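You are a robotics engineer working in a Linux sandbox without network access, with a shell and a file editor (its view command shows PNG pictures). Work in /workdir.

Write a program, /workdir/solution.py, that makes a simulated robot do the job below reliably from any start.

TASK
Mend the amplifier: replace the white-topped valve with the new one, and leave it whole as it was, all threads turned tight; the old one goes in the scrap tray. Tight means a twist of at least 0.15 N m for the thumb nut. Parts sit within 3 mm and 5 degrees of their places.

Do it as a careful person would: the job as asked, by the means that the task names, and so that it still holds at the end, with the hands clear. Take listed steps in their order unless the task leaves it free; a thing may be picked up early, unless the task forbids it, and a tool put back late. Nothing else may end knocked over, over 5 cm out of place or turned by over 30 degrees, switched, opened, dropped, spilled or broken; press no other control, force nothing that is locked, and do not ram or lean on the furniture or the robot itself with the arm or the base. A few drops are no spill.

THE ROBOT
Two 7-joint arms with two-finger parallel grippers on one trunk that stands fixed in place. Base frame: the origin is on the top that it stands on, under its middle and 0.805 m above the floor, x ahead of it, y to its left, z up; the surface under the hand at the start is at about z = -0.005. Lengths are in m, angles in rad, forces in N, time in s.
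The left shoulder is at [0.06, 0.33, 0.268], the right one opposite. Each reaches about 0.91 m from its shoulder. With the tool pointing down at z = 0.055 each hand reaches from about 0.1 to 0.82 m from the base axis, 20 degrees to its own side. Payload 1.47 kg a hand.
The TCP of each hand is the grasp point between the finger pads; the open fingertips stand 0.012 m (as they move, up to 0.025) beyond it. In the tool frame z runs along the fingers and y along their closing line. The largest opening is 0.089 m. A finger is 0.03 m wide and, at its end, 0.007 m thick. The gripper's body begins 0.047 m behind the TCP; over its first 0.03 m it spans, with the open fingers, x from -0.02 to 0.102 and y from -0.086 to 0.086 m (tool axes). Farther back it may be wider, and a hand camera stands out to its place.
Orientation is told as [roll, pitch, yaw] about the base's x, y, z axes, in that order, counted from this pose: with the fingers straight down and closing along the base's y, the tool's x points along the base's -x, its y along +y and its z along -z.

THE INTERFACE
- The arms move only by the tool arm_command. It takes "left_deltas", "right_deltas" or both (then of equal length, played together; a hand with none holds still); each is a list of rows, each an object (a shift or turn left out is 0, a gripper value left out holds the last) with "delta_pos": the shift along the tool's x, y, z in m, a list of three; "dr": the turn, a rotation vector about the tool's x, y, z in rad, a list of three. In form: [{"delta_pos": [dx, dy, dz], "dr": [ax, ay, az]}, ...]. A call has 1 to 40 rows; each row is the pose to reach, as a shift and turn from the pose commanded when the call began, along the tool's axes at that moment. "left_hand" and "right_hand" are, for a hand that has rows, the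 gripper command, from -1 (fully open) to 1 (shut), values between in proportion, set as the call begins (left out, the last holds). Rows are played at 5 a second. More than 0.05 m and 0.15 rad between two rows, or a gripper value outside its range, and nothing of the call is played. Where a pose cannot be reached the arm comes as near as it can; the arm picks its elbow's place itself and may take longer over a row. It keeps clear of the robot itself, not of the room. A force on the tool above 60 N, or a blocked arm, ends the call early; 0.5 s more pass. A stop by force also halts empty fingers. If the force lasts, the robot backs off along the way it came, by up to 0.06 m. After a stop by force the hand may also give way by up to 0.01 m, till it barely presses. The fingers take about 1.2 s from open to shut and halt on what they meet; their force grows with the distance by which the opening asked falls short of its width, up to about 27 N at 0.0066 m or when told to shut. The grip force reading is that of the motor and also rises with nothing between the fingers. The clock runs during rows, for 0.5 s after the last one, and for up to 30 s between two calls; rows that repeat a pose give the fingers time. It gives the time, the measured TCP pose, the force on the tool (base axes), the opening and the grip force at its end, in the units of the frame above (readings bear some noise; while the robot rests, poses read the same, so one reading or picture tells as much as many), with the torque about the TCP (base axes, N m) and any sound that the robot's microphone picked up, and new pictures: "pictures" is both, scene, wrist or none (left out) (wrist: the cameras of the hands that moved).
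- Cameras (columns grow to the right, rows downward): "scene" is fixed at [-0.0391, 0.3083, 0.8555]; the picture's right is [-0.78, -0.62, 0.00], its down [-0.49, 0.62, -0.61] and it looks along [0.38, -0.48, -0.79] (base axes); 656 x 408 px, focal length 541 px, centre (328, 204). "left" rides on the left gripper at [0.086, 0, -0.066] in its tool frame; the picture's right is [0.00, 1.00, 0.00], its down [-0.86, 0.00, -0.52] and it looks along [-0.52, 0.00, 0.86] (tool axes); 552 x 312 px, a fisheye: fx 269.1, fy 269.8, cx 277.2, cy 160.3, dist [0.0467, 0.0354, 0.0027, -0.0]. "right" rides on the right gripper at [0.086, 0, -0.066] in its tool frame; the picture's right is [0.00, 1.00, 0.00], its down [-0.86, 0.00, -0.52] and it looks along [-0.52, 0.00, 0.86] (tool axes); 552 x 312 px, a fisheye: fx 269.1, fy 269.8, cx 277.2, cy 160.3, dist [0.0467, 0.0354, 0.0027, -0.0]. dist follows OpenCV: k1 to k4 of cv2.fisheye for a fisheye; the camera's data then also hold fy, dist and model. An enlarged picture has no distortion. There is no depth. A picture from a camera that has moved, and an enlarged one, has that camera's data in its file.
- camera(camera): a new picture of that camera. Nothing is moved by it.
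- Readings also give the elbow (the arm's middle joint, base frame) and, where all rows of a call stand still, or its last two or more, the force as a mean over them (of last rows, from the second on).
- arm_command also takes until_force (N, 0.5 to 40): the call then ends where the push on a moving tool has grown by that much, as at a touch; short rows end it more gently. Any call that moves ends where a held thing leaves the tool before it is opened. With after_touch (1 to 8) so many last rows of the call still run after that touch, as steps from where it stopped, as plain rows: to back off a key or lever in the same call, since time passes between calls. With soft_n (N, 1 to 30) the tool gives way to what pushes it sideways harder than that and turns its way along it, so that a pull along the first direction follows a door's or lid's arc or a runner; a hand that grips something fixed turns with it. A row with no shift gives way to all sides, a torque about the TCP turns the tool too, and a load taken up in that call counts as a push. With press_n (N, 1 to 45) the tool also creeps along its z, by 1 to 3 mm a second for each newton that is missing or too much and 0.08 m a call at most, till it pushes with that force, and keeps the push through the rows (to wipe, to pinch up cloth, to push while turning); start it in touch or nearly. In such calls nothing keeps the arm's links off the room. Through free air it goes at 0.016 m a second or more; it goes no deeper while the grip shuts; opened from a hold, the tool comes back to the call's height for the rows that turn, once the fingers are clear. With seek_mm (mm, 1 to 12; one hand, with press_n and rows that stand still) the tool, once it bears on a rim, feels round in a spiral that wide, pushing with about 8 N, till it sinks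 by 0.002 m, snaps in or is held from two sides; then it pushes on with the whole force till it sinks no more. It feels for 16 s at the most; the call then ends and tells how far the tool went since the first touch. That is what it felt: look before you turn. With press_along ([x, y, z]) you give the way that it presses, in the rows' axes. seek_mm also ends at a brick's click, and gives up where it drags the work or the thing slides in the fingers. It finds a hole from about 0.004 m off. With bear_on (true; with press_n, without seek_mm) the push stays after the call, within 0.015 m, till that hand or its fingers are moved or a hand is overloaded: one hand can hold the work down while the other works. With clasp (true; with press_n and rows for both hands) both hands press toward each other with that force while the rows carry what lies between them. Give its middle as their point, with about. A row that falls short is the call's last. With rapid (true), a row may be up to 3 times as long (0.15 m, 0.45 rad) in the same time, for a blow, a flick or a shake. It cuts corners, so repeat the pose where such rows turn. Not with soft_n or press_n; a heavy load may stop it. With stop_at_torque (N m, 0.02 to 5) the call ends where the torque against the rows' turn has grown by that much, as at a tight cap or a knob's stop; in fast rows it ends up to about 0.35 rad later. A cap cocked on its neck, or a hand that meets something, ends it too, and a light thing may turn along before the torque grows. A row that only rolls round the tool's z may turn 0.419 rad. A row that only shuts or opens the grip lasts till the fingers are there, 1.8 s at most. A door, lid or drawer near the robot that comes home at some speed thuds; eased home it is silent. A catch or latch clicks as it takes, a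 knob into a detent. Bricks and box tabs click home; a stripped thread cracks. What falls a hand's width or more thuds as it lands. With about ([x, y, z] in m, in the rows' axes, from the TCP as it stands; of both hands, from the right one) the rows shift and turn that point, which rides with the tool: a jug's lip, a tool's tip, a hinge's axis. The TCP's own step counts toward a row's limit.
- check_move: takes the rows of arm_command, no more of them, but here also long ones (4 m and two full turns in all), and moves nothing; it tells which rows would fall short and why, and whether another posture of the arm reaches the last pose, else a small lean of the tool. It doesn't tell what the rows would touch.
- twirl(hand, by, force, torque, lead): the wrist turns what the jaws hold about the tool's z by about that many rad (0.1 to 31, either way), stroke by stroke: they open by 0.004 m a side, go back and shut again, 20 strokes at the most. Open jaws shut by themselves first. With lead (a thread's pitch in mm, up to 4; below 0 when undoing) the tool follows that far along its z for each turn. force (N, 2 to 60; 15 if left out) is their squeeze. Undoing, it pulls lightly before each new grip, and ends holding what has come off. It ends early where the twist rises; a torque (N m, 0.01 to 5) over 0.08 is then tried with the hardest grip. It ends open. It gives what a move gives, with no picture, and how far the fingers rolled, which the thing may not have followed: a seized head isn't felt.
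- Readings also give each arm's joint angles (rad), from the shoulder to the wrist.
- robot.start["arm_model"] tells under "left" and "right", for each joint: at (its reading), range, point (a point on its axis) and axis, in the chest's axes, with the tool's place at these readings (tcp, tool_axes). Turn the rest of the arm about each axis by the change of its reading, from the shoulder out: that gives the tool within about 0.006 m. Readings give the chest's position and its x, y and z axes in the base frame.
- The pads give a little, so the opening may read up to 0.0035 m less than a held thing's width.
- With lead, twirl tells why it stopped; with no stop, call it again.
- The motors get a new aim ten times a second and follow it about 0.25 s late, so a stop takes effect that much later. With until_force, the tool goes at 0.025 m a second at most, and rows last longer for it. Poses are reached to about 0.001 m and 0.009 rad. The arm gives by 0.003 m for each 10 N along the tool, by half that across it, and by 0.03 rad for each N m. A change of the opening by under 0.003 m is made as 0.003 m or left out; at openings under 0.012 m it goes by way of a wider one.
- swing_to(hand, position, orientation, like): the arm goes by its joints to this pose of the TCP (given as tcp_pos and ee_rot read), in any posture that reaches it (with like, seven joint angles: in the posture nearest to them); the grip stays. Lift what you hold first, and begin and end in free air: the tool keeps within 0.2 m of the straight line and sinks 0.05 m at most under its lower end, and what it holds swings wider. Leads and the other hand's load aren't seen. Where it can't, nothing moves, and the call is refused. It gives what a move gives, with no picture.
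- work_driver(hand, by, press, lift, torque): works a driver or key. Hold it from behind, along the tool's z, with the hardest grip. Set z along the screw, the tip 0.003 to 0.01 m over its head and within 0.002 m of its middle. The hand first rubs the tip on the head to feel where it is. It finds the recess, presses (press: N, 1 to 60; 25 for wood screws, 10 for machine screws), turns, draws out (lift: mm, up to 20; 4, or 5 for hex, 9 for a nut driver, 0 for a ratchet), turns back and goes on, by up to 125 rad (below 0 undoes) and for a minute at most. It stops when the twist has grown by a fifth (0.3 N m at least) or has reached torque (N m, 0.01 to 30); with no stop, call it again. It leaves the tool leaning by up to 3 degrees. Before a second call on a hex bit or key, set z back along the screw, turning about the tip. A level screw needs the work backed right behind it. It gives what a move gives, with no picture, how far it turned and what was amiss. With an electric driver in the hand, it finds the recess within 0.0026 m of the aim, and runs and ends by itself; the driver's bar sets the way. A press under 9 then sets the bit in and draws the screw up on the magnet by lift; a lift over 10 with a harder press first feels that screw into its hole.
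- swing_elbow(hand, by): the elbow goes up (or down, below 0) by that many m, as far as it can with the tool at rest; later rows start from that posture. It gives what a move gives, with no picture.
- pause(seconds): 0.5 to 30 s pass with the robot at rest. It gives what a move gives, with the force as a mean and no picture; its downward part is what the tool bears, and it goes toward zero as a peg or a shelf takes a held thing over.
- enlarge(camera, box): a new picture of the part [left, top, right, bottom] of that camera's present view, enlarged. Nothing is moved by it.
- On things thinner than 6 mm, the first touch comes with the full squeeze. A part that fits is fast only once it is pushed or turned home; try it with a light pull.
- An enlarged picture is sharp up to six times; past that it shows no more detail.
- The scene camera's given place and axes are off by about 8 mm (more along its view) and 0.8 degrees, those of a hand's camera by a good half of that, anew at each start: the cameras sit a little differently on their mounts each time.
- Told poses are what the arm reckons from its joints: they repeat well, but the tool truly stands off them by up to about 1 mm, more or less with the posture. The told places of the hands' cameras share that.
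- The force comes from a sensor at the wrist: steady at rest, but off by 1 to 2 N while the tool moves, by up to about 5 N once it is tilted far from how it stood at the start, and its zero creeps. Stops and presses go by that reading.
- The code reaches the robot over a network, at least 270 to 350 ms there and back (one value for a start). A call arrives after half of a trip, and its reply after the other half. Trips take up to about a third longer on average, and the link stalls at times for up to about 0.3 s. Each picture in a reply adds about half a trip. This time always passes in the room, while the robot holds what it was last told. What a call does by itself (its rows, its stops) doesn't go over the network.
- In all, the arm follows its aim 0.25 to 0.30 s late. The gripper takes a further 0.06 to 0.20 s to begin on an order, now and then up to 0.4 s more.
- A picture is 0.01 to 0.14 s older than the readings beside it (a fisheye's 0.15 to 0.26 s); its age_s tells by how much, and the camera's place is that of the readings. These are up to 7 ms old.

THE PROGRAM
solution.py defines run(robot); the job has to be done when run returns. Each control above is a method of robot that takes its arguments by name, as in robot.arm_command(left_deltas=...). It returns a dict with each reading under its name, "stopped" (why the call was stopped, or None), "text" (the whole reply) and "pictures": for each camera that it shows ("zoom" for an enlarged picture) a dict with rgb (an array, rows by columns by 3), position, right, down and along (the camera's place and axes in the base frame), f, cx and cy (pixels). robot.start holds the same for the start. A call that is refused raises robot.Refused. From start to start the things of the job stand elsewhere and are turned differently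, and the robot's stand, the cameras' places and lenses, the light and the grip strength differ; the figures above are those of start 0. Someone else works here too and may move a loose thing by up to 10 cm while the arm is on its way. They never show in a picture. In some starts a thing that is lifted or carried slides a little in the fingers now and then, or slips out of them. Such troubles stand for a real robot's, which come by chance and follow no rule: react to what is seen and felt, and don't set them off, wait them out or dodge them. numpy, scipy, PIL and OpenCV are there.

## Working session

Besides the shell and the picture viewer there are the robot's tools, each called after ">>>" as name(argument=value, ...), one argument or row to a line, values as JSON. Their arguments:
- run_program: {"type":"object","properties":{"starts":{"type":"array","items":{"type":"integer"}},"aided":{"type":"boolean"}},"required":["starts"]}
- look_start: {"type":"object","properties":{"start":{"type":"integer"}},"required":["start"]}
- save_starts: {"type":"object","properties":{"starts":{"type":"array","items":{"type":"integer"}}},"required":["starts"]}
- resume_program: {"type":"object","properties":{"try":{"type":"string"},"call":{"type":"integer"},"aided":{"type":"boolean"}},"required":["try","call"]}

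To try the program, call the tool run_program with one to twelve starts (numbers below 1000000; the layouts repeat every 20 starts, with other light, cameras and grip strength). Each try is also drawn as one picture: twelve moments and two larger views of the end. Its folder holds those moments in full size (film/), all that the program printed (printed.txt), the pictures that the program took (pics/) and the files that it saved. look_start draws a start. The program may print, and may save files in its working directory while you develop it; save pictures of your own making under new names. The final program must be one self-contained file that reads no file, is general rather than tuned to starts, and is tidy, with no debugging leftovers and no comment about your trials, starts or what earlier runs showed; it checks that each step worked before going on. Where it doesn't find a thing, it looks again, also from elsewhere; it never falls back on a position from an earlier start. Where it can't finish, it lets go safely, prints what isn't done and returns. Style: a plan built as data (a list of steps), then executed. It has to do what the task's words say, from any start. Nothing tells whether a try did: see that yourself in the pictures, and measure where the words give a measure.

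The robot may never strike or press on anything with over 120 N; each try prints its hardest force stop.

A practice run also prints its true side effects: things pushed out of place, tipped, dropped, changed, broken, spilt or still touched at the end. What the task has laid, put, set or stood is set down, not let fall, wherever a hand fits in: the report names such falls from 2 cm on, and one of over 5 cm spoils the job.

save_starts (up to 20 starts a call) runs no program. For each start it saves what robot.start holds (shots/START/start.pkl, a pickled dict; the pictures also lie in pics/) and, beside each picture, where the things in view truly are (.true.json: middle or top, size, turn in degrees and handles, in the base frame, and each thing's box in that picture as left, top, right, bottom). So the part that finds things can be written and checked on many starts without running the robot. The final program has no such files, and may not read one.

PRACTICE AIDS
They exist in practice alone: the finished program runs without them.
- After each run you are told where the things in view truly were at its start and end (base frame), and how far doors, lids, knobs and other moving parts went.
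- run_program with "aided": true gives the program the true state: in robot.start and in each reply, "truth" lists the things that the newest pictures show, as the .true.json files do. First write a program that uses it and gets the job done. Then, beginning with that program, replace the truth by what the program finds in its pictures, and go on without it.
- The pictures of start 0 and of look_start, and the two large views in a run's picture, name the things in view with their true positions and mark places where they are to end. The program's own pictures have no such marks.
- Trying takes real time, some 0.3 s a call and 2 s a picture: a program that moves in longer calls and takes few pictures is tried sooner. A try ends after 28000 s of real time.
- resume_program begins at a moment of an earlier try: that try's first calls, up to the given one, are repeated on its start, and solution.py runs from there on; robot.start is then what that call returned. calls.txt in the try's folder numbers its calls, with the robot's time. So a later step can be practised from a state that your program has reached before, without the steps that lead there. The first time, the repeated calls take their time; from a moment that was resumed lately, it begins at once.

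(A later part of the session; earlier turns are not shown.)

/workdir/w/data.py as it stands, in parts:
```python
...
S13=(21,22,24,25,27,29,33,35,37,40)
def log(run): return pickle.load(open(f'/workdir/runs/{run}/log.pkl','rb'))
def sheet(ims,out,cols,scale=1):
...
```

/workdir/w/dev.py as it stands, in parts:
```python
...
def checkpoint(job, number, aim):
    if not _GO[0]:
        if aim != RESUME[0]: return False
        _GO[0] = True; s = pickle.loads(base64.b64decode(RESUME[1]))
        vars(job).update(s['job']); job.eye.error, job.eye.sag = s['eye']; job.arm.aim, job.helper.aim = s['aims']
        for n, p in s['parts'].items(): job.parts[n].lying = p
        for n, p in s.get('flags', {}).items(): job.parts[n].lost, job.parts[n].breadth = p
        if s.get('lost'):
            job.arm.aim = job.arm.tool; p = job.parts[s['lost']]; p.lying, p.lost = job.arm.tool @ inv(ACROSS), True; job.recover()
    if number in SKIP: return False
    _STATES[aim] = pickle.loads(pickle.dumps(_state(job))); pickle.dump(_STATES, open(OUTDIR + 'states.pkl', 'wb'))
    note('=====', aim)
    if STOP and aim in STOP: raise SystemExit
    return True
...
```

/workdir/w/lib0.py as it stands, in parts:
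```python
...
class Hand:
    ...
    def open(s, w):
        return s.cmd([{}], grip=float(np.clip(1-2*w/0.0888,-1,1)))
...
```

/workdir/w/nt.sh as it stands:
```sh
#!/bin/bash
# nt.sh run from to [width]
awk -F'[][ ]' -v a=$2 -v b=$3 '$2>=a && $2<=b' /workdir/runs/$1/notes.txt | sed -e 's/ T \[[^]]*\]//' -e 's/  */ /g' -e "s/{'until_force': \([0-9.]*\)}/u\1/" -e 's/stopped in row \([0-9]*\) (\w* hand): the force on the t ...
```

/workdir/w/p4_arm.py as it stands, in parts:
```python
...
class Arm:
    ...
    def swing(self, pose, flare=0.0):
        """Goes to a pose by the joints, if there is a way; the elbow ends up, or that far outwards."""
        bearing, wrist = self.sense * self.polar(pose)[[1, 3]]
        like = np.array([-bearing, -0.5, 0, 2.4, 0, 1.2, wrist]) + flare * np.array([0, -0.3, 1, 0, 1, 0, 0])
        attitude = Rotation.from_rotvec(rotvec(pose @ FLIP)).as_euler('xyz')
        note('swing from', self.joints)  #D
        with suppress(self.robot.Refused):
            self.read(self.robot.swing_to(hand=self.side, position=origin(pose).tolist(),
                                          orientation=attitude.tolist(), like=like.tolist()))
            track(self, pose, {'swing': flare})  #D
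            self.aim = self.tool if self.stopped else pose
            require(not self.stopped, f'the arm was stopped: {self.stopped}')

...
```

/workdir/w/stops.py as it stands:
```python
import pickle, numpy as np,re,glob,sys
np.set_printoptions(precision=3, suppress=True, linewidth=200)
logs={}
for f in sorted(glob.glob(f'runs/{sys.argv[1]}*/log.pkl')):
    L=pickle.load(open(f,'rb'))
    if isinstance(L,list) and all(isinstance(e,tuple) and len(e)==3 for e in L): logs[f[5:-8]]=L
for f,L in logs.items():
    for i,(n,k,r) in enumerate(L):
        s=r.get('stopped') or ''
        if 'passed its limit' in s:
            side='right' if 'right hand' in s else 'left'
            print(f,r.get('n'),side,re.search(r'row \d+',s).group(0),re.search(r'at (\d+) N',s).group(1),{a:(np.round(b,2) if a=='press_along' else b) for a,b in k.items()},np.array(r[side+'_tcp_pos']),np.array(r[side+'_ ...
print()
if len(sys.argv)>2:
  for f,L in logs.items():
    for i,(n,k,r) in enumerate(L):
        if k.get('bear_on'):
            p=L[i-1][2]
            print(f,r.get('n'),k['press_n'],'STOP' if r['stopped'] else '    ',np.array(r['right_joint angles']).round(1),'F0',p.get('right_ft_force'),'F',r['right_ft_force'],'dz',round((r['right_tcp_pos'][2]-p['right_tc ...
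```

View /workdir/runs/033_start227/film.png

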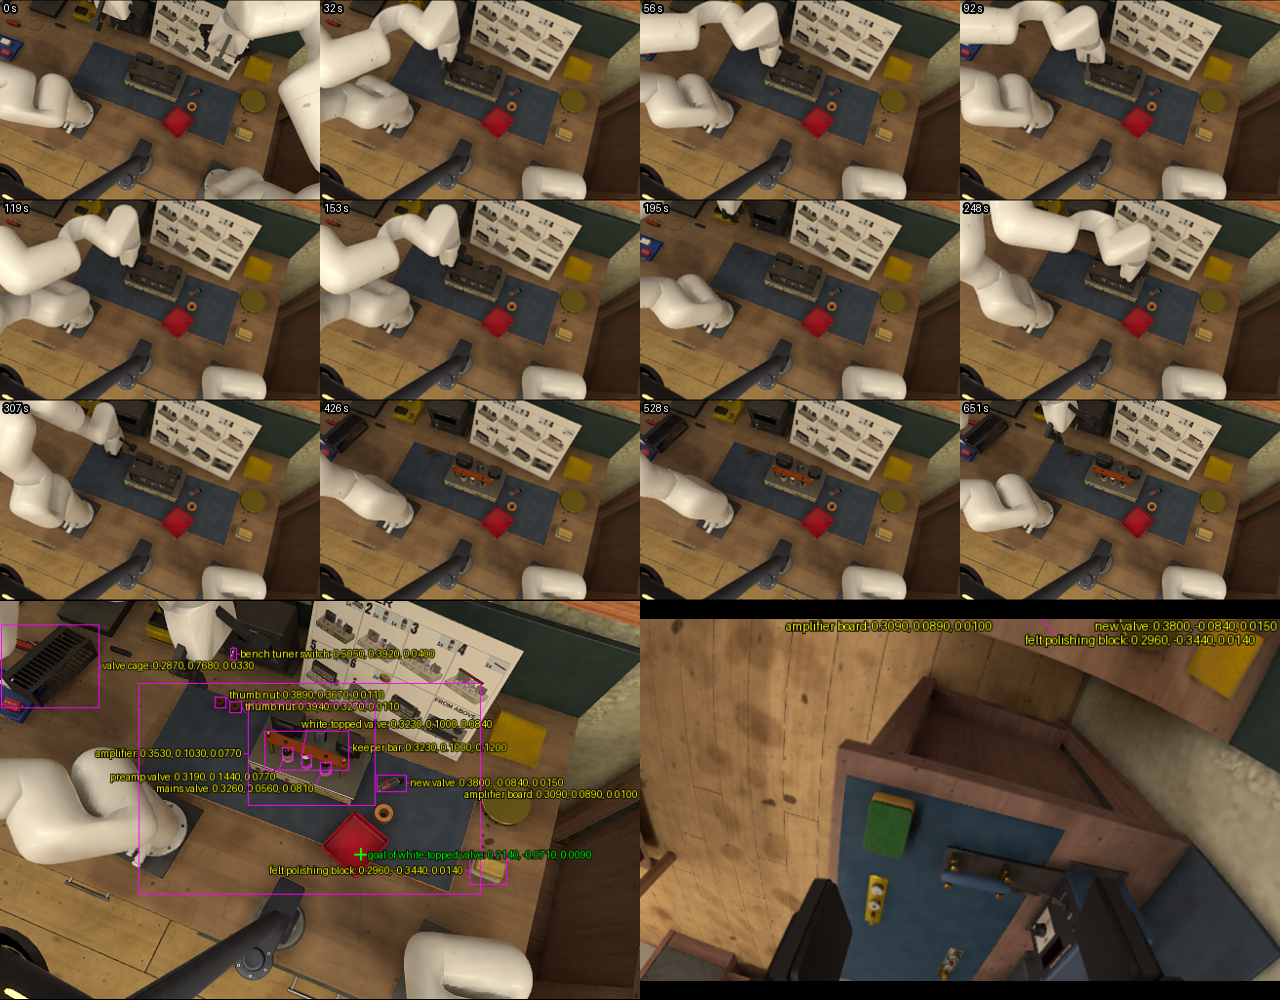

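```bash
cd /workdir && for r in runs/032_* runs/033_*; do awk -v r=${r:5} '/=====/{s=$0; sub(/.*===== /,"",s)} /\. l /{p=$0; sub(/ e .*/,"",p); sub(/.* l /,"",p)} /swing from/{q=$0; getline; if ($0 !~ /\. r /) print r, substr(s,1,22), p, q}' $r/notes.txt; done | sed -e 's/  */ /g' -e 's/\([0-9]\.[0-9][0-9]\)[0-9]*/\1/g' -e 's/swing from//' | cut -c1-140 | head -60
```

```text
032_start187 undo the right nut [0.38 0.36 0.27] [81 190.9]  [ 0.45 -0.57 -0.46 2.37 -0.25 1.3 -1.34]
032_start187 take the cage off [0.39 0.32 0.27] [128 302.6]  [ 0.79 -0.64 -0.62 2.36 -0.36 1.33 -1.12]
032_start187 take the bar off [0.21 0.65 0.27] [164 372.9]  [-0.14 -0.59 -0.79 2.26 -0.42 1.34 -0.50]
032_start187 find the white-topped [0.31 0.43 0.27] [188 420.3]  [-0.02 -0.74 -0.28 2.50 -0.19 1.36 -0.10]
032_start187 put the bar on [0.30 0.09 0.27] [302 667.1]  [ 1.29 -0.59 -0.20 2.49 -0.62 1.23 -1.47]
032_start187 set the left nut on [0.33 0.01 0.27] [557 1168.4]  [ 0.40 -0.23 0.40 2.13 0.10 1.22 -0.30]
032_start190 undo the left nut [0.33 0.24 0.27] [30 61.6]  [ 0.80 -0.70 -0.39 2.46 -0.25 1.35 -1.00]
032_start190 undo the right nut [0.42 0.42 0.27 ] [89 212.9]  [ 0.33 -0.37 -0.50 2.23 -0.18 1.24 -1.64]
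032_start190 take the cage off [0.42 0.38 0.27] [148 364.9]  [ 0.71 -0.49 -0.73 2.24 -0.30 1.29 -1.42]
032_start190 take the bar off [0.27 0.72 0.27] [184 434.9]  [-0.20 -0.12 -0.82 2. -0.09 1.22 -0.81]
032_start190 find the white-topped [0.31 0.50 0.27] [245 554.5]  [-0.15 -0.62 -0.34 2.42 -0.20 1.30 -0.37]
032_start190 put the old valve in t [ 0.29 -0.11 0.27] [286 658.2]  [ 0.11 -0.52 1.04 2.58 0.11 0.05 0.47]
032_start190 plug the new valve in [0.35 0.39 0.27] [328 744.8]  [-0.59 -0.63 0.31 2.44 0.16 1.29 1.18]
032_start190 set the left nut on [0.34 0.08 0.27] [571 1252.3]  [ 0.13 -0.40 0.50 2.25 0.19 1.25 -0.19]
032_start200 undo the right nut [0.40 0.32 0.27] [85 196.2]  [ 0.42 -0.49 -0.33 2.34 -0.15 1.27 -1.4 ]
032_start200 take the cage off [0.39 0.28 0.27] [151 351.2]  [ 0.53 -0.48 -0.34 2.34 -0.15 1.26 -1.3 ]
032_start200 take the bar off [0.25 0.63 0.27] [182 415.1]  [ 0.07 -0.67 -0.84 2.27 -0.48 1.37 -0.45]
032_start200 find the white-topped [0.33 0.40 0.27] [206 462.4]  [ 0.23 -0.74 -0.37 2.49 -0.25 1.37 0. ]
032_start200 put the old valve in t [ 0.25 -0.22 0.27] [246 565.6]  [ 0.85 0.07 0.55 2.07 -1.16 0.73 1.68]
032_start200 plug the new valve in [0.33 0.28 0.27] [289 650.9]  [ 0.91 -0.89 -0.57 2.50 -0.39 1.43 -1.01]
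032_start200 put the bar on [0.29 0.05 0.27] [321 720.4]  [ 0.91 -0.53 0.19 2.48 -0.42 1.09 -1.64]
032_start200 set the left nut on [ 0.30 -0.01 0.27] [495 1061.8]  [ 0.44 -0.18 0.46 2.08 0.08 1.22 0.21]
032_start201 take the bar off [0.34 0.60 0.27] [185 413.9]  [-0.02 -0.36 -0.64 2.19 -0.23 1.25 -0.69]
032_start201 find the white-topped [0.39 0.35 0.27] [212 463.1]  [ 0.45 -0.53 -0.44 2.35 -0.23 1.3 0.02]
032_start201 put the old valve in t [ 0.31 -0.27 0.27] [253 564.6]  [ 1.09 0.22 0.15 1.90 -1.15 0.46 1.45]
032_start201 plug the new valve in [0.38 0.27 0.27] [294 644.1]  [ 0.62 -0.40 -0.11 2.33 -0.49 1.44 2.11]
032_start201 put the bar on [0.31 0.02 0.27] [329 713.4]  [ 0.83 -0.40 0.22 2.39 -0.43 1.00 -1.73]
032_start201 set the left nut on [ 0.32 -0.05 0.27] [509 1053.9]  [ 0.45 -0.03 0.50 1.93 0.01 1.23 -0.49]
032_start202 undo the right nut [0.39 0.37 0.27] [90 205.7]  [ 0.36 -0.51 -0.41 2.34 -0.21 1.27 -1.54]
032_start202 take the cage off [0.39 0.33 0.27] [141 328.2]  [ 0.85 -0.66 -0.69 2.34 -0.41 1.36 -1.22]
032_start202 take the bar off [0.25 0.68 0.27] [179 401.9]  [-0.02 -0.41 -0.89 2.14 -0.33 1.27 -0.60]
032_start202 find the white-topped [0.32 0.46 0.27] [205 451.8]  [-0.00 -0.65 -0.34 2.44 -0.21 1.33 -0.25]
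032_start202 put the old valve in t [ 0.22 -0.15 0.27] [249 557.0]  [ 0.52 -0.33 0.75 2.59 0.07 -0.05 0.23 ]
032_start202 plug the new valve in [0.32 0.34 0.27] [290 636.8]  [ 0.54 -0.84 -0.43 2.52 -0.32 1.42 -1.30]
032_start202 plug the new valve in [0.32 0.36 0.27] [330 723.2]  [ 0.65 -0.87 -1.22 2.42 0.21 1.48 -1.88]
032_start202 put the bar on [0.28 0.11 0.27] [366 791.4]  [ 0.81 -0.78 0.20 2.64 -0.34 1.10 -1.81]
032_start203 undo the left nut [0.36 0.20 0.27] [30 59.6]  [ 1.03 -0.61 -0.51 2.38 -0.29 1.31 -0.95]
032_start203 undo the right nut [0.46 0.38 0.27] [79 179.8]  [ 0.45 -0.28 -0.51 2.16 -0.14 1.22 -1.63 ]
032_start203 take the cage off [0.45 0.34 0.27] [127 292.5]  [ 0.89 -0.39 -0.79 2.17 -0.29 1.26 -1.39]
032_start203 take the bar off [0.32 0.69 0.27 ] [159 361.2]  [-0.01 -0.11 -0.88 1.99 -0.09 1.22 -0.83]
032_start203 find the white-topped [0.39 0.46 0.27] [183 410.3]  [ 0.07 -0.42 -0.38 2.29 -0.16 1.24 -0.28]
032_start203 put the old valve in t [ 0.34 -0.17 0.27] [226 514.2]  [ 0.15 0.00 0.97 2.17 -1.20 0.48 1.57]
032_start203 plug the new valve in [0.38 0.35 0.27] [267 594.2]  [ 0.42 -0.56 -0.42 2.38 -0.19 1.28 -1.50]
032_start203 put the bar on [0.34 0.12 0.27] [302 668.6]  [ 0.59 -0.67 0.22 2.60 -0.30 0.95 -2.01]
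032_start204 undo the right nut [0.44 0.39 0.27] [81 183.6]  [ 0.71 -0.42 -0.75 2.20 -0.29 1.25 -1.58]
032_start204 take the cage off [0.44 0.35 0.27] [136 319.4]  [ 0.72 -0.42 -0.68 2.22 -0.26 1.26 -1.51]
032_start204 take the bar off [0.33 0.71 0.27 ] [167 382.9]  [-0.11 -0.02 -0.83 1.93 -0.01 1.22 -0.89]
032_start204 find the white-topped [0.38 0.48 0.27] [196 436.9]  [-0.06 -0.42 -0.31 2.30 -0.13 1.25 -0.42]
032_start205 undo the right nut [0.42 0.38 0.27] [108 240.1]  [ 0.42 -0.41 -0.49 2.27 -0.20 1.24 -1.65]
032_start205 take the cage off [0.41 0.34 0.26] [172 391.7]  [ 0.76 -0.52 -0.66 2.3 -0.33 1.28 -1.41 ]
032_start205 take the bar off [0.31 0.70 0.27] [203 455.0]  [-0.08 -0.14 -0.84 2.02 -0.11 1.22 -0.79]
032_start205 find the white-topped [0.36 0.46 0.26] [229 504.6]  [-0.04 -0.50 -0.31 2.36 -0.16 1.27 -0.37]
032_start205 put the old valve in t [ 0.22 -0.13 0.27] [271 608.5]  [ 0.61 -0.39 0.73 2.66 0.35 -0.06 0.01]
032_start205 set the left nut on [0.29 0.05 0.27] [506 1095.3]  [ 0.25 -0.45 0.51 2.29 0.22 1.25 0.04]
032_start206 take the cage off [0.39 0.27 0.27] [129 305.9]  [ 0.55 -0.51 -0.33 2.36 -0.17 1.27 -1.20]
032_start206 take the bar off [0.22 0.61 0.27] [161 372.2]  [-0.19 -0.68 -0.67 2.36 -0.41 1.35 -0.50]
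032_start206 put the old valve in t [ 0.35 -0.19 0.27] [229 525.8]  [ 0.69 0.13 0.54 2.00 -1.18 0.75 1.67]
032_start206 plug the new valve in [0.31 0.28 0.27] [270 606.9]  [ 0.60 -0.82 -0.33 2.54 -0.20 1.37 -1.10]
032_start206 put the bar on [0.29 0.04 0.27] [306 678.9]  [ 0.65 -0.50 0.41 2.43 -0.31 1.07 -1.66]
032_start206 set the left nut on [ 0.31 -0.02 0.27] [481 1021.9]  [ 0.45 -0.13 0.46 2.03 0.06 1.22 0.12]
```

```bash
cd /workdir && python3 w/stops.py 033_start234 | head -8 | cut -c1-300; grep -h SETBACK runs/033_start23[238]/notes.txt | cut -c1-120
```

```text
033_start234 245 right row 13 60 {'until_force': 3} [ 0.301 -0.052  0.074] [-0.3 -0.2  1.1  2.7  1.1  0.5  1.4]

[290 625.8] SETBACK put the old valve in the scrap tray the old valve is not where it was
[368 784.2] SETBACK plug the new valve in the new valve is not where it was
[155 355.0] SETBACK take the cage off what was held slipped out
[335 710.8] SETBACK lay the new valve ready the new valve is not where it was
[358 756.0] SETBACK lay the new valve ready the new valve is not where it was
[388 810.6] SETBACK lay the new valve ready the fingers met something
[402 837.1] SETBACK put the bar on the bar is not home
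```

```bash
cd /workdir && bash w/nt.sh 033_start234 238 256 330 | grep ' r \[' | head -12; for r in runs/032_* runs/033_*; do grep -m1 -B1 bear_on $r/notes.txt | head -1 | sed -e 's/ T \[[^]]*\]//' -e 's/  */ /g' -e 's/^.*\. r//' -e 's/ e \[[^]]*\] \[[^]]*\]//' -e 's/{.*stopped in//' -e 's/(right hand): the force on the tool//'| cut -c1-140 | sed "s/^/${r:14} /"; done
```

```text
[239 521.1] . r [ 0.3044 -0.093 0.3059] e [-0.8 0.4 0.6] [ 1. -2. 3.] w 0.0 F [-0.6 -0.1 0.4] q [-0.3 -0.8 0.6 2.4 0.8 1.5 1.5] 
[240 522.3] . r [ 0.3047 -0.0939 0.305 ] e [-0.5 -0.5 -0.3] [1. 0. 3.] w 0.0 F [-0.8 0.2 0.3] q [-0.2 -0.8 0.6 2.4 0.7 1.4 1.6] {'swing': 1.5} 
[241 524.2] . r [ 0.3048 -0.0935 0.2171] e [-0.4 -0.1 -0.2] [1. 0. 3.] w 0.0 F [-0.6 -0.2 0.4] q [-0.2 -0.7 0.7 2.6 0.8 1.2 1.5] 
[242 526.5] . r [ 0.3049 -0.0934 0.1854] e [-0.3 0. 0.1] [1. 0. 3.] w 0.0 F [-0.7 -0.2 0.4] q [-0.2 -0.7 0.7 2.7 0.9 1.1 1.5] u6 
[244 533.3] . r [ 0.3024 -0.052 0.0788] e [0.2 0.4 0.2] [ 1. 0. -5.] w 0.0 F [-0.5 -0.1 0.3] q [-0.3 -0.3 1.1 2.7 1.1 0.6 1.4] u6 
[245 536.7] . r [ 0.3015 -0.0523 0.0736] e [-0.7 0.1 7. ] [ 1. 0. -5.] w 0.0 F [-0.8 -0.1 0.6] q [-0.3 -0.2 1.1 2.7 1.1 0.5 1.4] u3 ['stopped in row 13 (right hand): the force on the tool passed its limit at 60 N (the readings are from after the stop); the commanded pose is now the measured one']
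[246 539.2] . r [ 0.3018 -0.0522 0.0735] e [ 0.3 0.1 -0.1] [-4. 2. 1.] w 0.0 F [-7.5 -4.1 17.4] q [-0.3 -0.2 1.1 2.7 1.1 0.5 1.4] {'press_n': 18, 'press_along': [0.34383700856284716, 8.326672684688674e-17, 0.9390293454107559], 'bear_on': True} 
[256 559.7] . r [ 0.301 -0.0523 0.0977] e [-0.8 -0.1 -5.8] [ 4. -2. -1.] w 0.0 F [-0.4 -0.1 0.2] q [-0.2 -0.4 1. 2.7 1.1 0.7 1.4] u29.4 
187  [ 0.3073 -0.0052 0.0757] w 0.0 F [-0.5 0. 0.1] q [-0.3 -0. 1.2 2.6 0.8 0.4 1.7]  row 12  changed by as much as was asked; the commanded pos
190  [0.3152 0.0599 0.0745] w 0.0 F [0.1 0.3 1.2] q [0.1 0.2 0.8 2.5 0.3 0.2 2.2]  row 15  changed by as much as was asked; the commanded pose n
200  [ 0.2818 -0.042 0.0746] w 0.0 F [ 0.8 -0.1 1.3] q [-0.3 -0.4 1.2 2.7 1.2 0.6 1.5]  row 14  changed by as much as was asked; the commanded p
201  [ 0.2988 -0.0761 0.0757] w 0.0 F [-1.2 -0.6 2.3] q [-0.3 -0.5 1.2 2.8 1.3 0.6 1.4]  row 13  changed by as much as was asked; the commanded 
202  [0.2707 0.0172 0.0749] w 0.0 F [-0.7 1. 0.1] q [ 0. -0. 1. 2.7 0.8 0.3 1.9]  row 13  changed by as much as was asked; the commanded pose no
203  [0.326 0.0234 0.0726] w 0.0 F [-0.5 0.5 0.5] q [0.1 0.1 0.8 2.6 0.5 0.2 2. ]  row 13  changed by as much as was asked; the commanded pose n
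204  [0.2913 0.0455 0.0732] w 0.0 F [ 0.3 -1.3 0.9] q [0.1 0.1 0.9 2.6 0.4 0.2 2.3]  row 12  changed by as much as was asked; the commanded pose
205  [0.2697 0.0335 0.0702] w 0.0 F [-0.2 -0.1 -0.3] q [ 2.5 -0.9 -1.7 2.6 -1.4 0.6 -2.7]  row 15  changed by as much as was asked; the commande
206  [ 0.2928 -0.0524 0.0749] w 0.0 F [0.4 0. 1.5] q [-0.3 -0.3 1.2 2.7 1.1 0.6 1.4]  row 13  changed by as much as was asked; the commanded pos
217  [0.2951 0.0697 0.0798] w 0.0 F [ 0.3 -0.1 0.9] q [0.2 0.2 0.8 2.5 0.3 0.2 2.3]  row 14  changed by as much as was asked; the commanded pose
221  [ 0.298 -0.0764 0.075 ] w 0.0 F [-0.2 0.2 0.4] q [-0.3 -0.5 1.2 2.8 1.3 0.6 1.4]  row 15  changed by as much as was asked; the commanded po
224  [0.2924 0.0452 0.0734] w 0.0 F [-0.4 0.2 -0.6] q [0.1 0.1 0.9 2.6 0.4 0.2 2.3]  row 15  changed by as much as was asked; the commanded pose
228  [ 0.3046 -0.0018 0.0722] w 0.0 F [ 0. -0.3 1.4] q [-0.2 0. 1.1 2.6 0.8 0.3 1.7]  row 13  changed by as much as was asked; the commanded pos
229  [ 0.3017 -0.0217 0.0786] w 0.0 F [0.2 0. 0.4] q [-0.3 -0.2 1.2 2.7 1. 0.5 1.5]  row 12  changed by as much as was asked; the commanded pose
231  [ 0.2808 -0.0297 0.0729] w 0.0 F [ 0.5 -0.5 0.2] q [-0.4 -0.3 1.3 2.7 1.2 0.6 1.4]  row 13  changed by as much as was asked; the commanded 
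232  [0.2956 0.0215 0.0768] w 0.0 F [0.2 0.3 1. ] q [-0.1 0. 1.1 2.6 0.7 0.2 2. ]  row 12  changed by as much as was asked; the commanded pose n
233  [0.2504 0.0319 0.0756] w 0.0 F [-0.3 -0.9 1.7] q [ 2.5 -0.8 -1.6 2.6 -1.4 0.6 -2.7]  row 13  changed by as much as was asked; the commanded
234  [ 0.3015 -0.0523 0.0736] w 0.0 F [-0.8 -0.1 0.6] q [-0.3 -0.2 1.1 2.7 1.1 0.5 1.4]  row 13  passed its limit at 60 N (the readings are from
235  [ 0.3115 -0.0974 0.0707] w 0.0 F [ 0.7 -0.4 0.2] q [-0.4 -0.4 1.1 2.8 1.2 0.6 1.3]  row 14  changed by as much as was asked; the commanded 
236  [ 0.2972 -0.0315 0.0744] w 0.0 F [-0.9 -2.3 0. ] q [-0.3 -0.2 1.2 2.7 1.1 0.5 1.5]  row 14  changed by as much as was asked; the commanded 
238  [ 0.2782 -0.0106 0.0757] w 0.0 F [0.4 0.1 0. ] q [ 0.1 -0.1 0.9 2.7 0.9 0.3 1.7]  row 14  changed by as much as was asked; the commanded po
```

```bash
cd /workdir && python3 w/stops.py 0 | grep right | cut -c1-200 | head; echo; bash w/nt.sh 033_start232 268 296 150 | grep -v '\. r' | cut -c1-150 | head -34
```

```text
015_start127 140 right row 13 60 {'until_force': 3} [0.318 0.002 0.075] [0.2 0.  0.6 2.6 0.7 0.4 1.7]
016_start121 163 right row 38 145 {'right_hand': 1.0} [ 0.312 -0.078  0.131] [ 0.2 -0.4  0.6  2.8  0.8  0.7  1.8]
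017_start132 190 right row 6 60 {'press_n': 18, 'press_along': array([ 0.34, -0.  ,  0.94]), 'bear_on': True} [0.296 0.021 0.077] [-0.7 -0.1  1.7  2.6  1.   0.3  1.8]
019_start145 244 right row 14 79 {'right_hand': 1.0} [ 0.369 -0.404  0.351] [-0.2 -0.6 -0.1  2.3  0.1  1.4 -1. ]
019_start145 257 right row 5 96 {'right_hand': 1.0} [ 0.372 -0.369  0.341] [-0.2 -0.8 -0.1  2.4  0.2  1.3 -0.7]
019_start145 273 right row 14 126 {'right_hand': 1.0} [ 0.374 -0.391  0.35 ] [-0.1 -0.7 -0.2  2.3  0.1  1.3 -0.8]
019_start145 286 right row 6 79 {'right_hand': 1.0} [ 0.37  -0.356  0.341] [-0.1 -0.8 -0.1  2.4  0.2  1.3 -0.5]
019_start145 302 right row 14 84 {'right_hand': 1.0} [ 0.368 -0.408  0.352] [ 0.  -0.6 -0.3  2.3  0.   1.4 -0.9]
025_start187 232 right row 3 96 {'press_n': 18, 'press_along': array([ 0.34, -0.  ,  0.94]), 'bear_on': True} [ 0.31  -0.004  0.076] [-0.7 -0.1  1.6  2.6  0.9  0.4  1.6]

[268 584.6] . l [0.3799 0.3645 0.0601] e [-1. 0.3 -0.8] [-4. 2. 3.] w 0.0205 F [-0.2 0.2 0. ] q [ 1.4 -0.9 -2. 2.3 -0. 1.1 -2.2] u6 
[270 585.9] see (0.0105, 0.036) 0.6846 [-0.08 -0.72 -1.51] [-31. -0. 5.] [0.3777 0.3477 0.0431]
[270 585.9] held old valve [-0.06 -0.91 -1.52] [-31. 1. 4.]
[271 587.9] . l [0.3796 0.3644 0.0566] e [-1.5 -0.2 -1.3] [-10. 0. 7.] w 0.0205 F [-0.8 0.5 -0.4] q [ 1.4 -0.9 -2. 2.3 -0. 1.1 -2.2] 
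[272 591.7] . l [0.3795 0.3645 0.0324] e [-1.6 -0.1 14.5] [-12. 0. 5.] w 0.0205 F [-0.2 0.1 0.3] q [ 1.4 -1. -2.1 2.3 -0.1 1. -2.2] u3 ["STOP 15"]
[273 593.1] . l [0.3795 0.3645 0.0324] e [0. 0. 0.] [8. 4. 0.] w 0.0352 F [-0.4 0.3 -0.1] q [ 1.4 -1. -2.1 2.3 -0.1 1. -2.2] 
[274 594.6] . l [0.3794 0.364 0.0723] e [-0.1 -0.5 -0.1] [8. 4. 1.] w 0.0352 F [-0.5 0.4 -0.2] q [ 1.3 -0.9 -2. 2.4 -0. 1.1 -2.1] 
[274 594.6] ===== put the old valve in the scrap tray
[275 594.6] check every row is in reach
[276 597.2] . l [0.38 0.3627 0.2754] e [ 0.5 -1.8 0.7] [ 7. -1. -3.] w 0.0352 F [-0.3 0.6 -0.4] q [ 1. -0.8 -1.4 2.2 0.2 1.5 -1.9] 
[276 597.2] swing from [ 0.97 -0.775 -1.37 2.244 0.239 1.484 -1.918]
[277 599.8] . l [0.3332 0.122 0.2743] e [-0.1 -0. -0.4] [2. 2. 1.] w 0.0352 F [0.2 0.4 0.3] q [ 0.6 -0.5 0. 2.3 0. 1.3 -1. ] {'swing': 0.0} 
[278 602.9] . l [ 0.2895 -0.0271 0.2751] e [ 0.2 -0.3 0.4] [-3. -1. 4.] w 0.089 F [-0.4 0. 0.1] q [ 0.8 -0.2 0.2 2.1 0. 1.2 -0.9] 
[279 602.9] search scrap tray 0 0.9831 [ 0.3143 -0.1801 0.0297]
[281 602.9] see (0.055, 0.05) 1.0 [ 0.19 -0.1 -0.23] [-0. -0. 1.] [ 0.314 -0.1811 0.0295]
[282 610.8] . l [0.3445 0.3828 0.2745] e [-0.3 0.3 -0.2] [-1. 3. -3.] w 0.089 F [ 0. 0.4 -0.1] q [ 0.2 -0.7 -0.3 2.5 -0.2 1.3 -0.7] 
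[283 610.8] search old valve 0 0.743 [0.3759 0.3487 0.0152]
[285 610.8] see (0.0105, 0.036) 0.7956 [-0.12 -0.32 0.41] [ 0. -0. 2.] [0.3766 0.349 0.0156]
[285 610.8] colours [143.8785 42.3331 51.8715] [185.7773 164.15 154.0211]
[286 610.8] check every row is in reach
[286 610.8] chose 0.0117 [ 0.3173 0.0604 0.0309 1.3993 0. -0. ]
[287 620.8] . l [0.3766 0.3489 0.1439] e [ 0. -0.1 -0.1] [-2. 3. 1.] w 0.0547 F [-0.5 0.4 0.2] q [-0.3 -0.4 0.2 2.7 0.1 0.9 1.3] 
[288 624.4] . l [0.3769 0.3492 0.0757] e [ 0.3 0.2 -0.2] [-2. 3. 1.] w 0.0547 F [-0.2 0. 0.3] q [-0.3 -0.2 0.2 2.8 0.1 0.6 1.3] u6 
[290 625.8] see (0.0105, 0.036) 0.1893 [ 0.2 9.55 -3.18] [-0. -0. 35.] [0.3778 0.3585 0.0124]
[290 625.8] SETBACK put the old valve in the scrap tray the old valve is not where it was
[292 629.3] . l [0.3769 0.3492 0.0759] e [ 0.3 0.2 -0. ] [-2. 2. 1.] w 0.0646 F [-0.1 0. 0.4] q [-0.3 -0.2 0.2 2.8 0.1 0.6 1.3] 
[293 635.2] . l [0.3769 0.3492 0.1991] e [0.3 0.2 0.1] [0. 2. 1.] w 0.0646 F [-0.1 0.1 0. ] q [-0.3 -0.5 0.2 2.6 0.1 1.1 1.3] u12.4 
[295 644.0] . l [ 0.3333 -0.1364 0.2743] e [-0.7 -0.2 -0.4] [ 1. -3. -0.] w 0.089 F [-0.1 0.2 0.2] q [ 0.6 0.2 0.5 1.6 -0.1 1.3 -0.8] 
[296 644.0] search scrap tray 0 0.9782 [ 0.3139 -0.1827 0.0297]Traceback (most recent call last):
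  File "/workdir/w/stops.py", line 12, in <module>
    print(f,r.get('n'),side,re.search(r'row \d+',s).group(0),re.search(r'at (\d+) N',s).group(1),{a:(np.round(b,2) if a=='press_along' else b) for a,b in k.items()},np.array(r[side+'_tcp_pos']),np.array(r[side+'_joint angles']).round(1))
                            ^^^^^^^^^^^^^^^^^^^^^^^^^^^^^
AttributeError: 'NoneType' object has no attribute 'group'
```

```bash
cd /workdir && cat > /workdir/w/tr.py <<'E'
"""tr.py run name-substring : distinct true poses over the run (amp frame)"""
import sys,pickle,numpy as np
np.set_printoptions(precision=3,suppress=True)
run,name=sys.argv[1:3]; d=f'/workdir/runs/{run}/'; log=pickle.load(open(d+'log.pkl','rb')); amp=list(pickle.load(open(d+'states.pkl','rb')).values())[-1]['job']['amp']
last=None; out=[]
for n,k,r in log:
    for t in r.get('truth') or []:
        if name in t['name'] and t.get('centre'):
            p=(np.linalg.inv(amp)@[*t['centre'],1])[:3]
            if last is None or np.linalg.norm(p-last)>0.0025: out.append(f"{r['n']}:{p} y{t.get('yaw')} t{t.get('tilt')}"); last=p
print(run,name,' | '.join(out).replace('  ',' '))
E
python3 w/tr.py 033_start232 white; python3 w/tr.py 033_start232 'new valve'; python3 w/tr.py 033_start233 'new valve'; python3 w/tr.py 033_start233 'scrap tray';  python3 w/tr.py 033_start233 'cage'; python3 w/tr.py 033_start229 'cage'; python3 w/tr.py 033_start227 'cage'; python3 w/tr.py 033_start238 'keeper'
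```

```text
033_start232 white 0:[-0.001 -0.   0.08 ] y-96.0 t0 | 261:[-0.001 -0.   0.105] y-96.0 t1 | 262:[-0.001 0.001 0.215] y-96.0 t1 | 267:[0.019 0.228 0.145] y-6.0 t90 | 268:[0.019 0.227 0.04 ] y-6.0 t90 | 271:[0.019 0.228 0.036] y-6.0 t89 | 272:[0.019 0.227 0.012] y-6.0 t89 | 288:[-0.064 0.272 0.011] y-161.0 t90 | 314:[-0.064 0.272 0.037] y-157.0 t90 | 316:[ 0.016 -0.306 0.126] y157.0 t90 | 317:[ 0.016 -0.305 0.074] y155.0 t90 | 320:[ 0.016 -0.306 0.015] y160.0 t90 | 321:[ 0.023 -0.307 0.015] y163.0 t90 | 322:[ 0.019 -0.307 0.015] y163.0 t90
033_start232 new valve 0:[-0.076 -0.079 0.011] y-47.0 t90 | 352:[-0.073 -0.08  0.037] y-47.0 t90 | 354:[0.02 0.23 0.125] y-5.0 t90 | 355:[0.02 0.229 0.04 ] y-5.0 t90 | 358:[0.02 0.217 0.046] y14.0 t96 | 359:[0.02 0.216 0.013] y14.0 t96 | 396:[0.019 0.214 0.035] y-7.0 t90 | 398:[0.021 0.23 0.125] y-8.0 t90 | 399:[0.021 0.23 0.04 ] y-8.0 t90 | 402:[0.021 0.23 0.036] y-8.0 t90 | 403:[0.021 0.23 0.011] y-8.0 t90 | 419:[0.021 0.23 0.035] y-6.0 t90 | 420:[0.  0.001 0.143] y-157.0 t1 | 421:[0.  0.001 0.102] y-157.0 t1 | 424:[-0.002 -0.   0.09 ] y-157.0 t1 | 427:[-0.001 -0.   0.087] y-157.0 t1 | 428:[0.002 0.002 0.085] y-156.0 t4 | 430:[0.001 0.  0.08 ] y-156.0 t1
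033_start233 new valve 0:[-0.002 -0.175 0.011] y43.0 t90 | 1:[-0.001 -0.173 0.011] y43.0 t90 | 333:[ 0.053 -0.171 0.011] y78.0 t90 | 422:[ 0.053 -0.17  0.036] y77.0 t90 | 424:[0.02 0.257 0.125] y172.0 t90 | 425:[0.02 0.257 0.039] y172.0 t90 | 428:[0.021 0.257 0.035] y172.0 t90 | 429:[0.02 0.257 0.011] y172.0 t90 | 448:[0.02 0.257 0.035] y172.0 t90 | 449:[-0.  -0.   0.145] y142.0 t0 | 450:[0.001 0.  0.103] y142.0 t0 | 453:[-0.001 -0.   0.091] y143.0 t1 | 455:[-0.001 -0.   0.087] y143.0 t1 | 456:[-0.001 -0.   0.08 ] y143.0 t3
033_start233 scrap tray 0:[-0.018 -0.283 0.013] y-142.0 t0
033_start233 cage 0:[-0.  -0.001 0.089] y-97.0 t0 | 152:[-0.  -0.001 0.201] y-97.0 t0 | 153:[-0.  -0.001 0.216] y-97.0 t0 | 155:[-0.002 0.592 0.037] y-6.0 t0 | 184:[-0.002 0.591 0.062] y-6.0 t0 | 186:[-0.03  0.6  0.162] y-6.0 t0 | 187:[-0.03  0.6  0.068] y-6.0 t0 | 192:[-0.03  0.6  0.062] y-6.0 t0 | 193:[-0.029 0.601 0.037] y-7.0 t0 | 522:[-0.03  0.599 0.062] y-7.0 t0 | 523:[-0.  -0.   0.215] y-97.0 t0 | 529:[-0.  -0.   0.106] y-96.0 t0 | 535:[-0.  -0.   0.096] y-96.0 t0 | 536:[-0.  -0.   0.089] y-96.0 t0
033_start229 cage 0:[ 0.  -0.001 0.089] y-88.0 t0 | 163:[0.  0.  0.202] y-88.0 t0 | 164:[ 0.  -0.001 0.217] y-88.0 t0 | 166:[-0.009 0.569 0.162] y3.0 t0 | 167:[-0.009 0.569 0.068] y3.0 t0 | 172:[-0.009 0.569 0.062] y3.0 t0 | 173:[-0.009 0.569 0.037] y3.0 t0 | 479:[-0.01  0.569 0.063] y3.0 t0 | 481:[-0.04  0.571 0.159] y3.0 t0 | 482:[-0.04  0.57  0.064] y3.0 t0 | 488:[-0.039 0.57  0.037] y3.0 t0 | 507:[-0.039 0.57  0.062] y3.0 t0 | 508:[0.001 0.  0.215] y-87.0 t0 | 514:[ 0.  -0.001 0.106] y-87.0 t1 | 519:[ 0.  -0.001 0.095] y-87.0 t1 | 520:[0.001 0.  0.09 ] y-87.0 t1
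033_start227 cage 0:[-0.  -0.   0.088] y-85.0 t0 | 147:[-0. -0.  0.2] y-85.0 t0 | 148:[-0.  -0.001 0.215] y-85.0 t0 | 150:[0.022 0.668 0.029] y-4.0 t89
033_start238 keeper 32:[-0.001 -0.001 0.115] y-90.0 t0 | 200:[ 0.  -0.  0.16] y-90.0 t0 | 201:[ 0.  -0.   0.173] y-45.0 t1 | 203:[0.02 0.34 0.117] y0.0 t1 | 204:[0.021 0.34 0.032] y0.0 t1 | 209:[0.021 0.34 0.028] y0.0 t0 | 210:[0.021 0.34 0.004] y0.0 t0 | 384:[0.021 0.34 0.029] y0.0 t0 | 385:[-0.001 0.001 0.174] y-45.0 t0 | 391:[-0.001 0.001 0.152] y-90.0 t0 | 394:[-0.001 0.001 0.141] y-90.0 t1 | 395:[0.  0.001 0.118] y-90.0 t1 | 427:[0.  0.001 0.121] y-90.0 t1 | 428:[ 0.  -0.   0.147] y-90.0 t1 | 430:[0.02 0.341 0.128] y0.0 t1 | 431:[0.02 0.341 0.042] y0.0 t1 | 433:[0.02 0.341 0.037] y0.0 t1 | 434:[0.02 0.341 0.012] y0.0 t1 | 435:[0.021 0.341 0.004] y0.0 t0 | 448:[0.021 0.341 0.028] y0.0 t0 | 449:[-0.001 0.001 0.174] y-44.0 t0 | 455:[0.  0.001 0.153] y-90.0 t0 | 463:[-0.001 0.001 0.142] y-90.0 t1 | 464:[0.  0.001 0.118] y-90.0 t1 | 550:[0.  0.001 0.115] y-90.0 t4
```

```bash
cd /workdir && bash w/nt.sh 033_start238 378 404 165 | head -36
```

```text
[378 797.1] . l [0.3277 0.433 0.0657] e [ 0.3 -0.4 0.2] [ 2. -0. 3.] w 0.0558 F [0.1 0.2 0.3] q [-0. -0.3 -0.4 2.9 -0.2 0.6 -0.2] 
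[379 798.8] . l [0.3277 0.4331 0.0657] e [ 0.3 -0.3 0.2] [ 2. -0. 3.] w 0.0355 F [0.1 0.1 0.2] q [-0. -0.3 -0.4 2.9 -0.2 0.6 -0.2] 
[380 801.2] . l [0.3274 0.4333 0.0348] e [-0. -0.1 0.3] [ 2. -0. 3.] w 0.0355 F [-0.1 0.2 0.4] q [ 0. -0.2 -0.4 2.9 -0.2 0.4 -0.2] u5 
[381 802.8] . l [0.3275 0.4332 0.0301] e [ 0.1 -0.2 -0.4] [ 2. -0. 3.] w 0.0355 F [0.2 0. 0.1] q [ 0. -0.2 -0.4 2.9 -0.2 0.4 -0.2] u3 
[382 804.0] . l [0.3276 0.4332 0.0303] e [ 0.2 -0.2 -0.2] [ 2. -2. 3.] w 0.0355 F [0.2 0.1 0.1] q [ 0. -0.2 -0.4 2.9 -0.2 0.4 -0.2] 
[383 805.6] . l [0.3275 0.4332 0.0302] e [ 0.1 -0.2 -0.3] [ 2. -0. 3.] w 0.0218 F [-0.2 0. 0.3] q [ 0. -0.2 -0.4 2.9 -0.2 0.4 -0.2] 
[384 807.4] . l [0.3275 0.4334 0.0559] e [ 0.1 -0. 0.4] [ 2. -2. 3.] w 0.0218 F [0.1 0. 0. ] q [-0. -0.3 -0.4 2.9 -0.2 0.5 -0.2] u12 
[385 811.2] . l [0.3047 0.0936 0.2008] e [-0. -0.2 0.3] [-3. -3. -1.] w 0.0218 F [-0.1 -0.1 0. ] q [ 0.6 -0.4 0.2 2.5 0.1 1. -0.1] 
[386 814.0] . l [0.3051 0.0938 0.2003] e [ 0.4 0. -0.2] [-0. -2. 1.] w 0.0218 F [-0.1 0.1 -0.2] q [ 0.7 -0.4 0.1 2.5 0. 1. -0.8] 
[387 814.0] see (0.011, 0.09) 0.919 [0.34 0.43 0.75] [ 0. -0. -3.] [0.3055 0.0942 0.183 ]
[389 814.0] held bar [0.2 0.48 0.68] [-4. -1. -3.]
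[390 818.8] . l [0.3044 0.0935 0.2002] e [-0.1 0.3 0.4] [-4. -3. -2.] w 0.0218 F [-0.1 0.1 0. ] q [ 0.7 -0.4 0.1 2.5 0. 1. -0.8] 
[391 820.6] . l [0.3042 0.0933 0.1787] e [-0.3 0.1 -0.1] [-4. -1. -2.] w 0.0218 F [0. 0.1 0.1] q [ 0.7 -0.4 0.1 2.6 0. 1. -0.8] u4 
[392 821.8] . l [0.3044 0.0931 0.1781] e [-0.1 -0.1 0.3] [-4. -3. -2.] w 0.0218 F [ 0.2 0. -0.1] q [ 0.7 -0.4 0.1 2.6 0. 1. -0.8] 
[393 823.0] . l [0.3045 0.093 0.1782] e [-0.1 -0.3 0.4] [ 3. -0. -3.] w 0.0218 F [ 0. 0.3 -0.2] q [ 0.7 -0.4 0.1 2.6 0. 1. -0.8] 
[394 825.8] . l [0.3044 0.0933 0.168 ] e [-0.2 0. 0.2] [ 3. 2. -3.] w 0.0218 F [ 0.1 -0.1 0. ] q [ 0.7 -0.4 0.1 2.6 0. 0.9 -0.8] u3 
[394 825.8] offer [0. 0. 0.] sunk 6.8184
[395 829.3] . l [0.3049 0.0936 0.145 ] e [ 0.3 0.3 19.2] [ 3. -0. -3.] w 0.0218 F [0.1 0. 0.3] q [ 0.7 -0.3 0.1 2.6 0. 0.8 -0.8] u3 ["STOP 14"]
[396 830.8] . l [0.3049 0.0936 0.1449] e [ 0. 0. -0.1] [ 0. 0. -0.] w 0.0363 F [-0.1 -0.1 0.1] q [ 0.7 -0.3 0.1 2.6 0. 0.8 -0.8] 
[397 832.1] . l [0.3045 0.0933 0.1852] e [-0.4 -0.3 0.2] [-2. 0. 2.] w 0.0363 F [-0.1 0.2 0.1] q [ 0.7 -0.4 0.1 2.5 0. 1. -0.8] 
[398 834.6] . l [0.3044 0.0935 0.2045] e [-0.3 -0.3 0. ] [-0. -2. 2.] w 0.0889 F [0.2 0.2 0. ] q [ 0.7 -0.4 0.1 2.5 0. 1. -0.8] 
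[399 834.6] see (0.005, 0.005) 0.8611 [ 0.1 0.43 -0. ] [-0. 0. 0.] [0.3052 0.1762 0.1495]
[400 834.6] see (0.005, 0.005) 0.9534 [0.01 0.15 0. ] [0. 0. 0.] [0.3044 0.0119 0.1495]
[400 834.6] amp [0.3048 0.0941 0.1495] -0.0051 0.0045 span 0.1643
[401 837.1] . l [0.3044 0.0935 0.2044] e [-0.4 -0.4 -0.1] [-0. -2. 2.] w 0.0889 F [ 0.1 0. -0.1] q [ 0.7 -0.4 0.1 2.5 0. 1. -0.8] 
[402 837.1] see (0.011, 0.09) 0.5839 [0.23 0.13 0.75] [-0. -0. 6.] [0.305 0.094 0.1243]
[402 837.1] SETBACK put the bar on the bar is not home
[404 840.1] . l [0.3044 0.0935 0.2044] e [-0.4 -0.4 -0.1] [-0. -2. 2.] w 0.0889 F [0.1 0.1 0. ] q [ 0.7 -0.4 0.1 2.5 0. 1. -0.8] 
```

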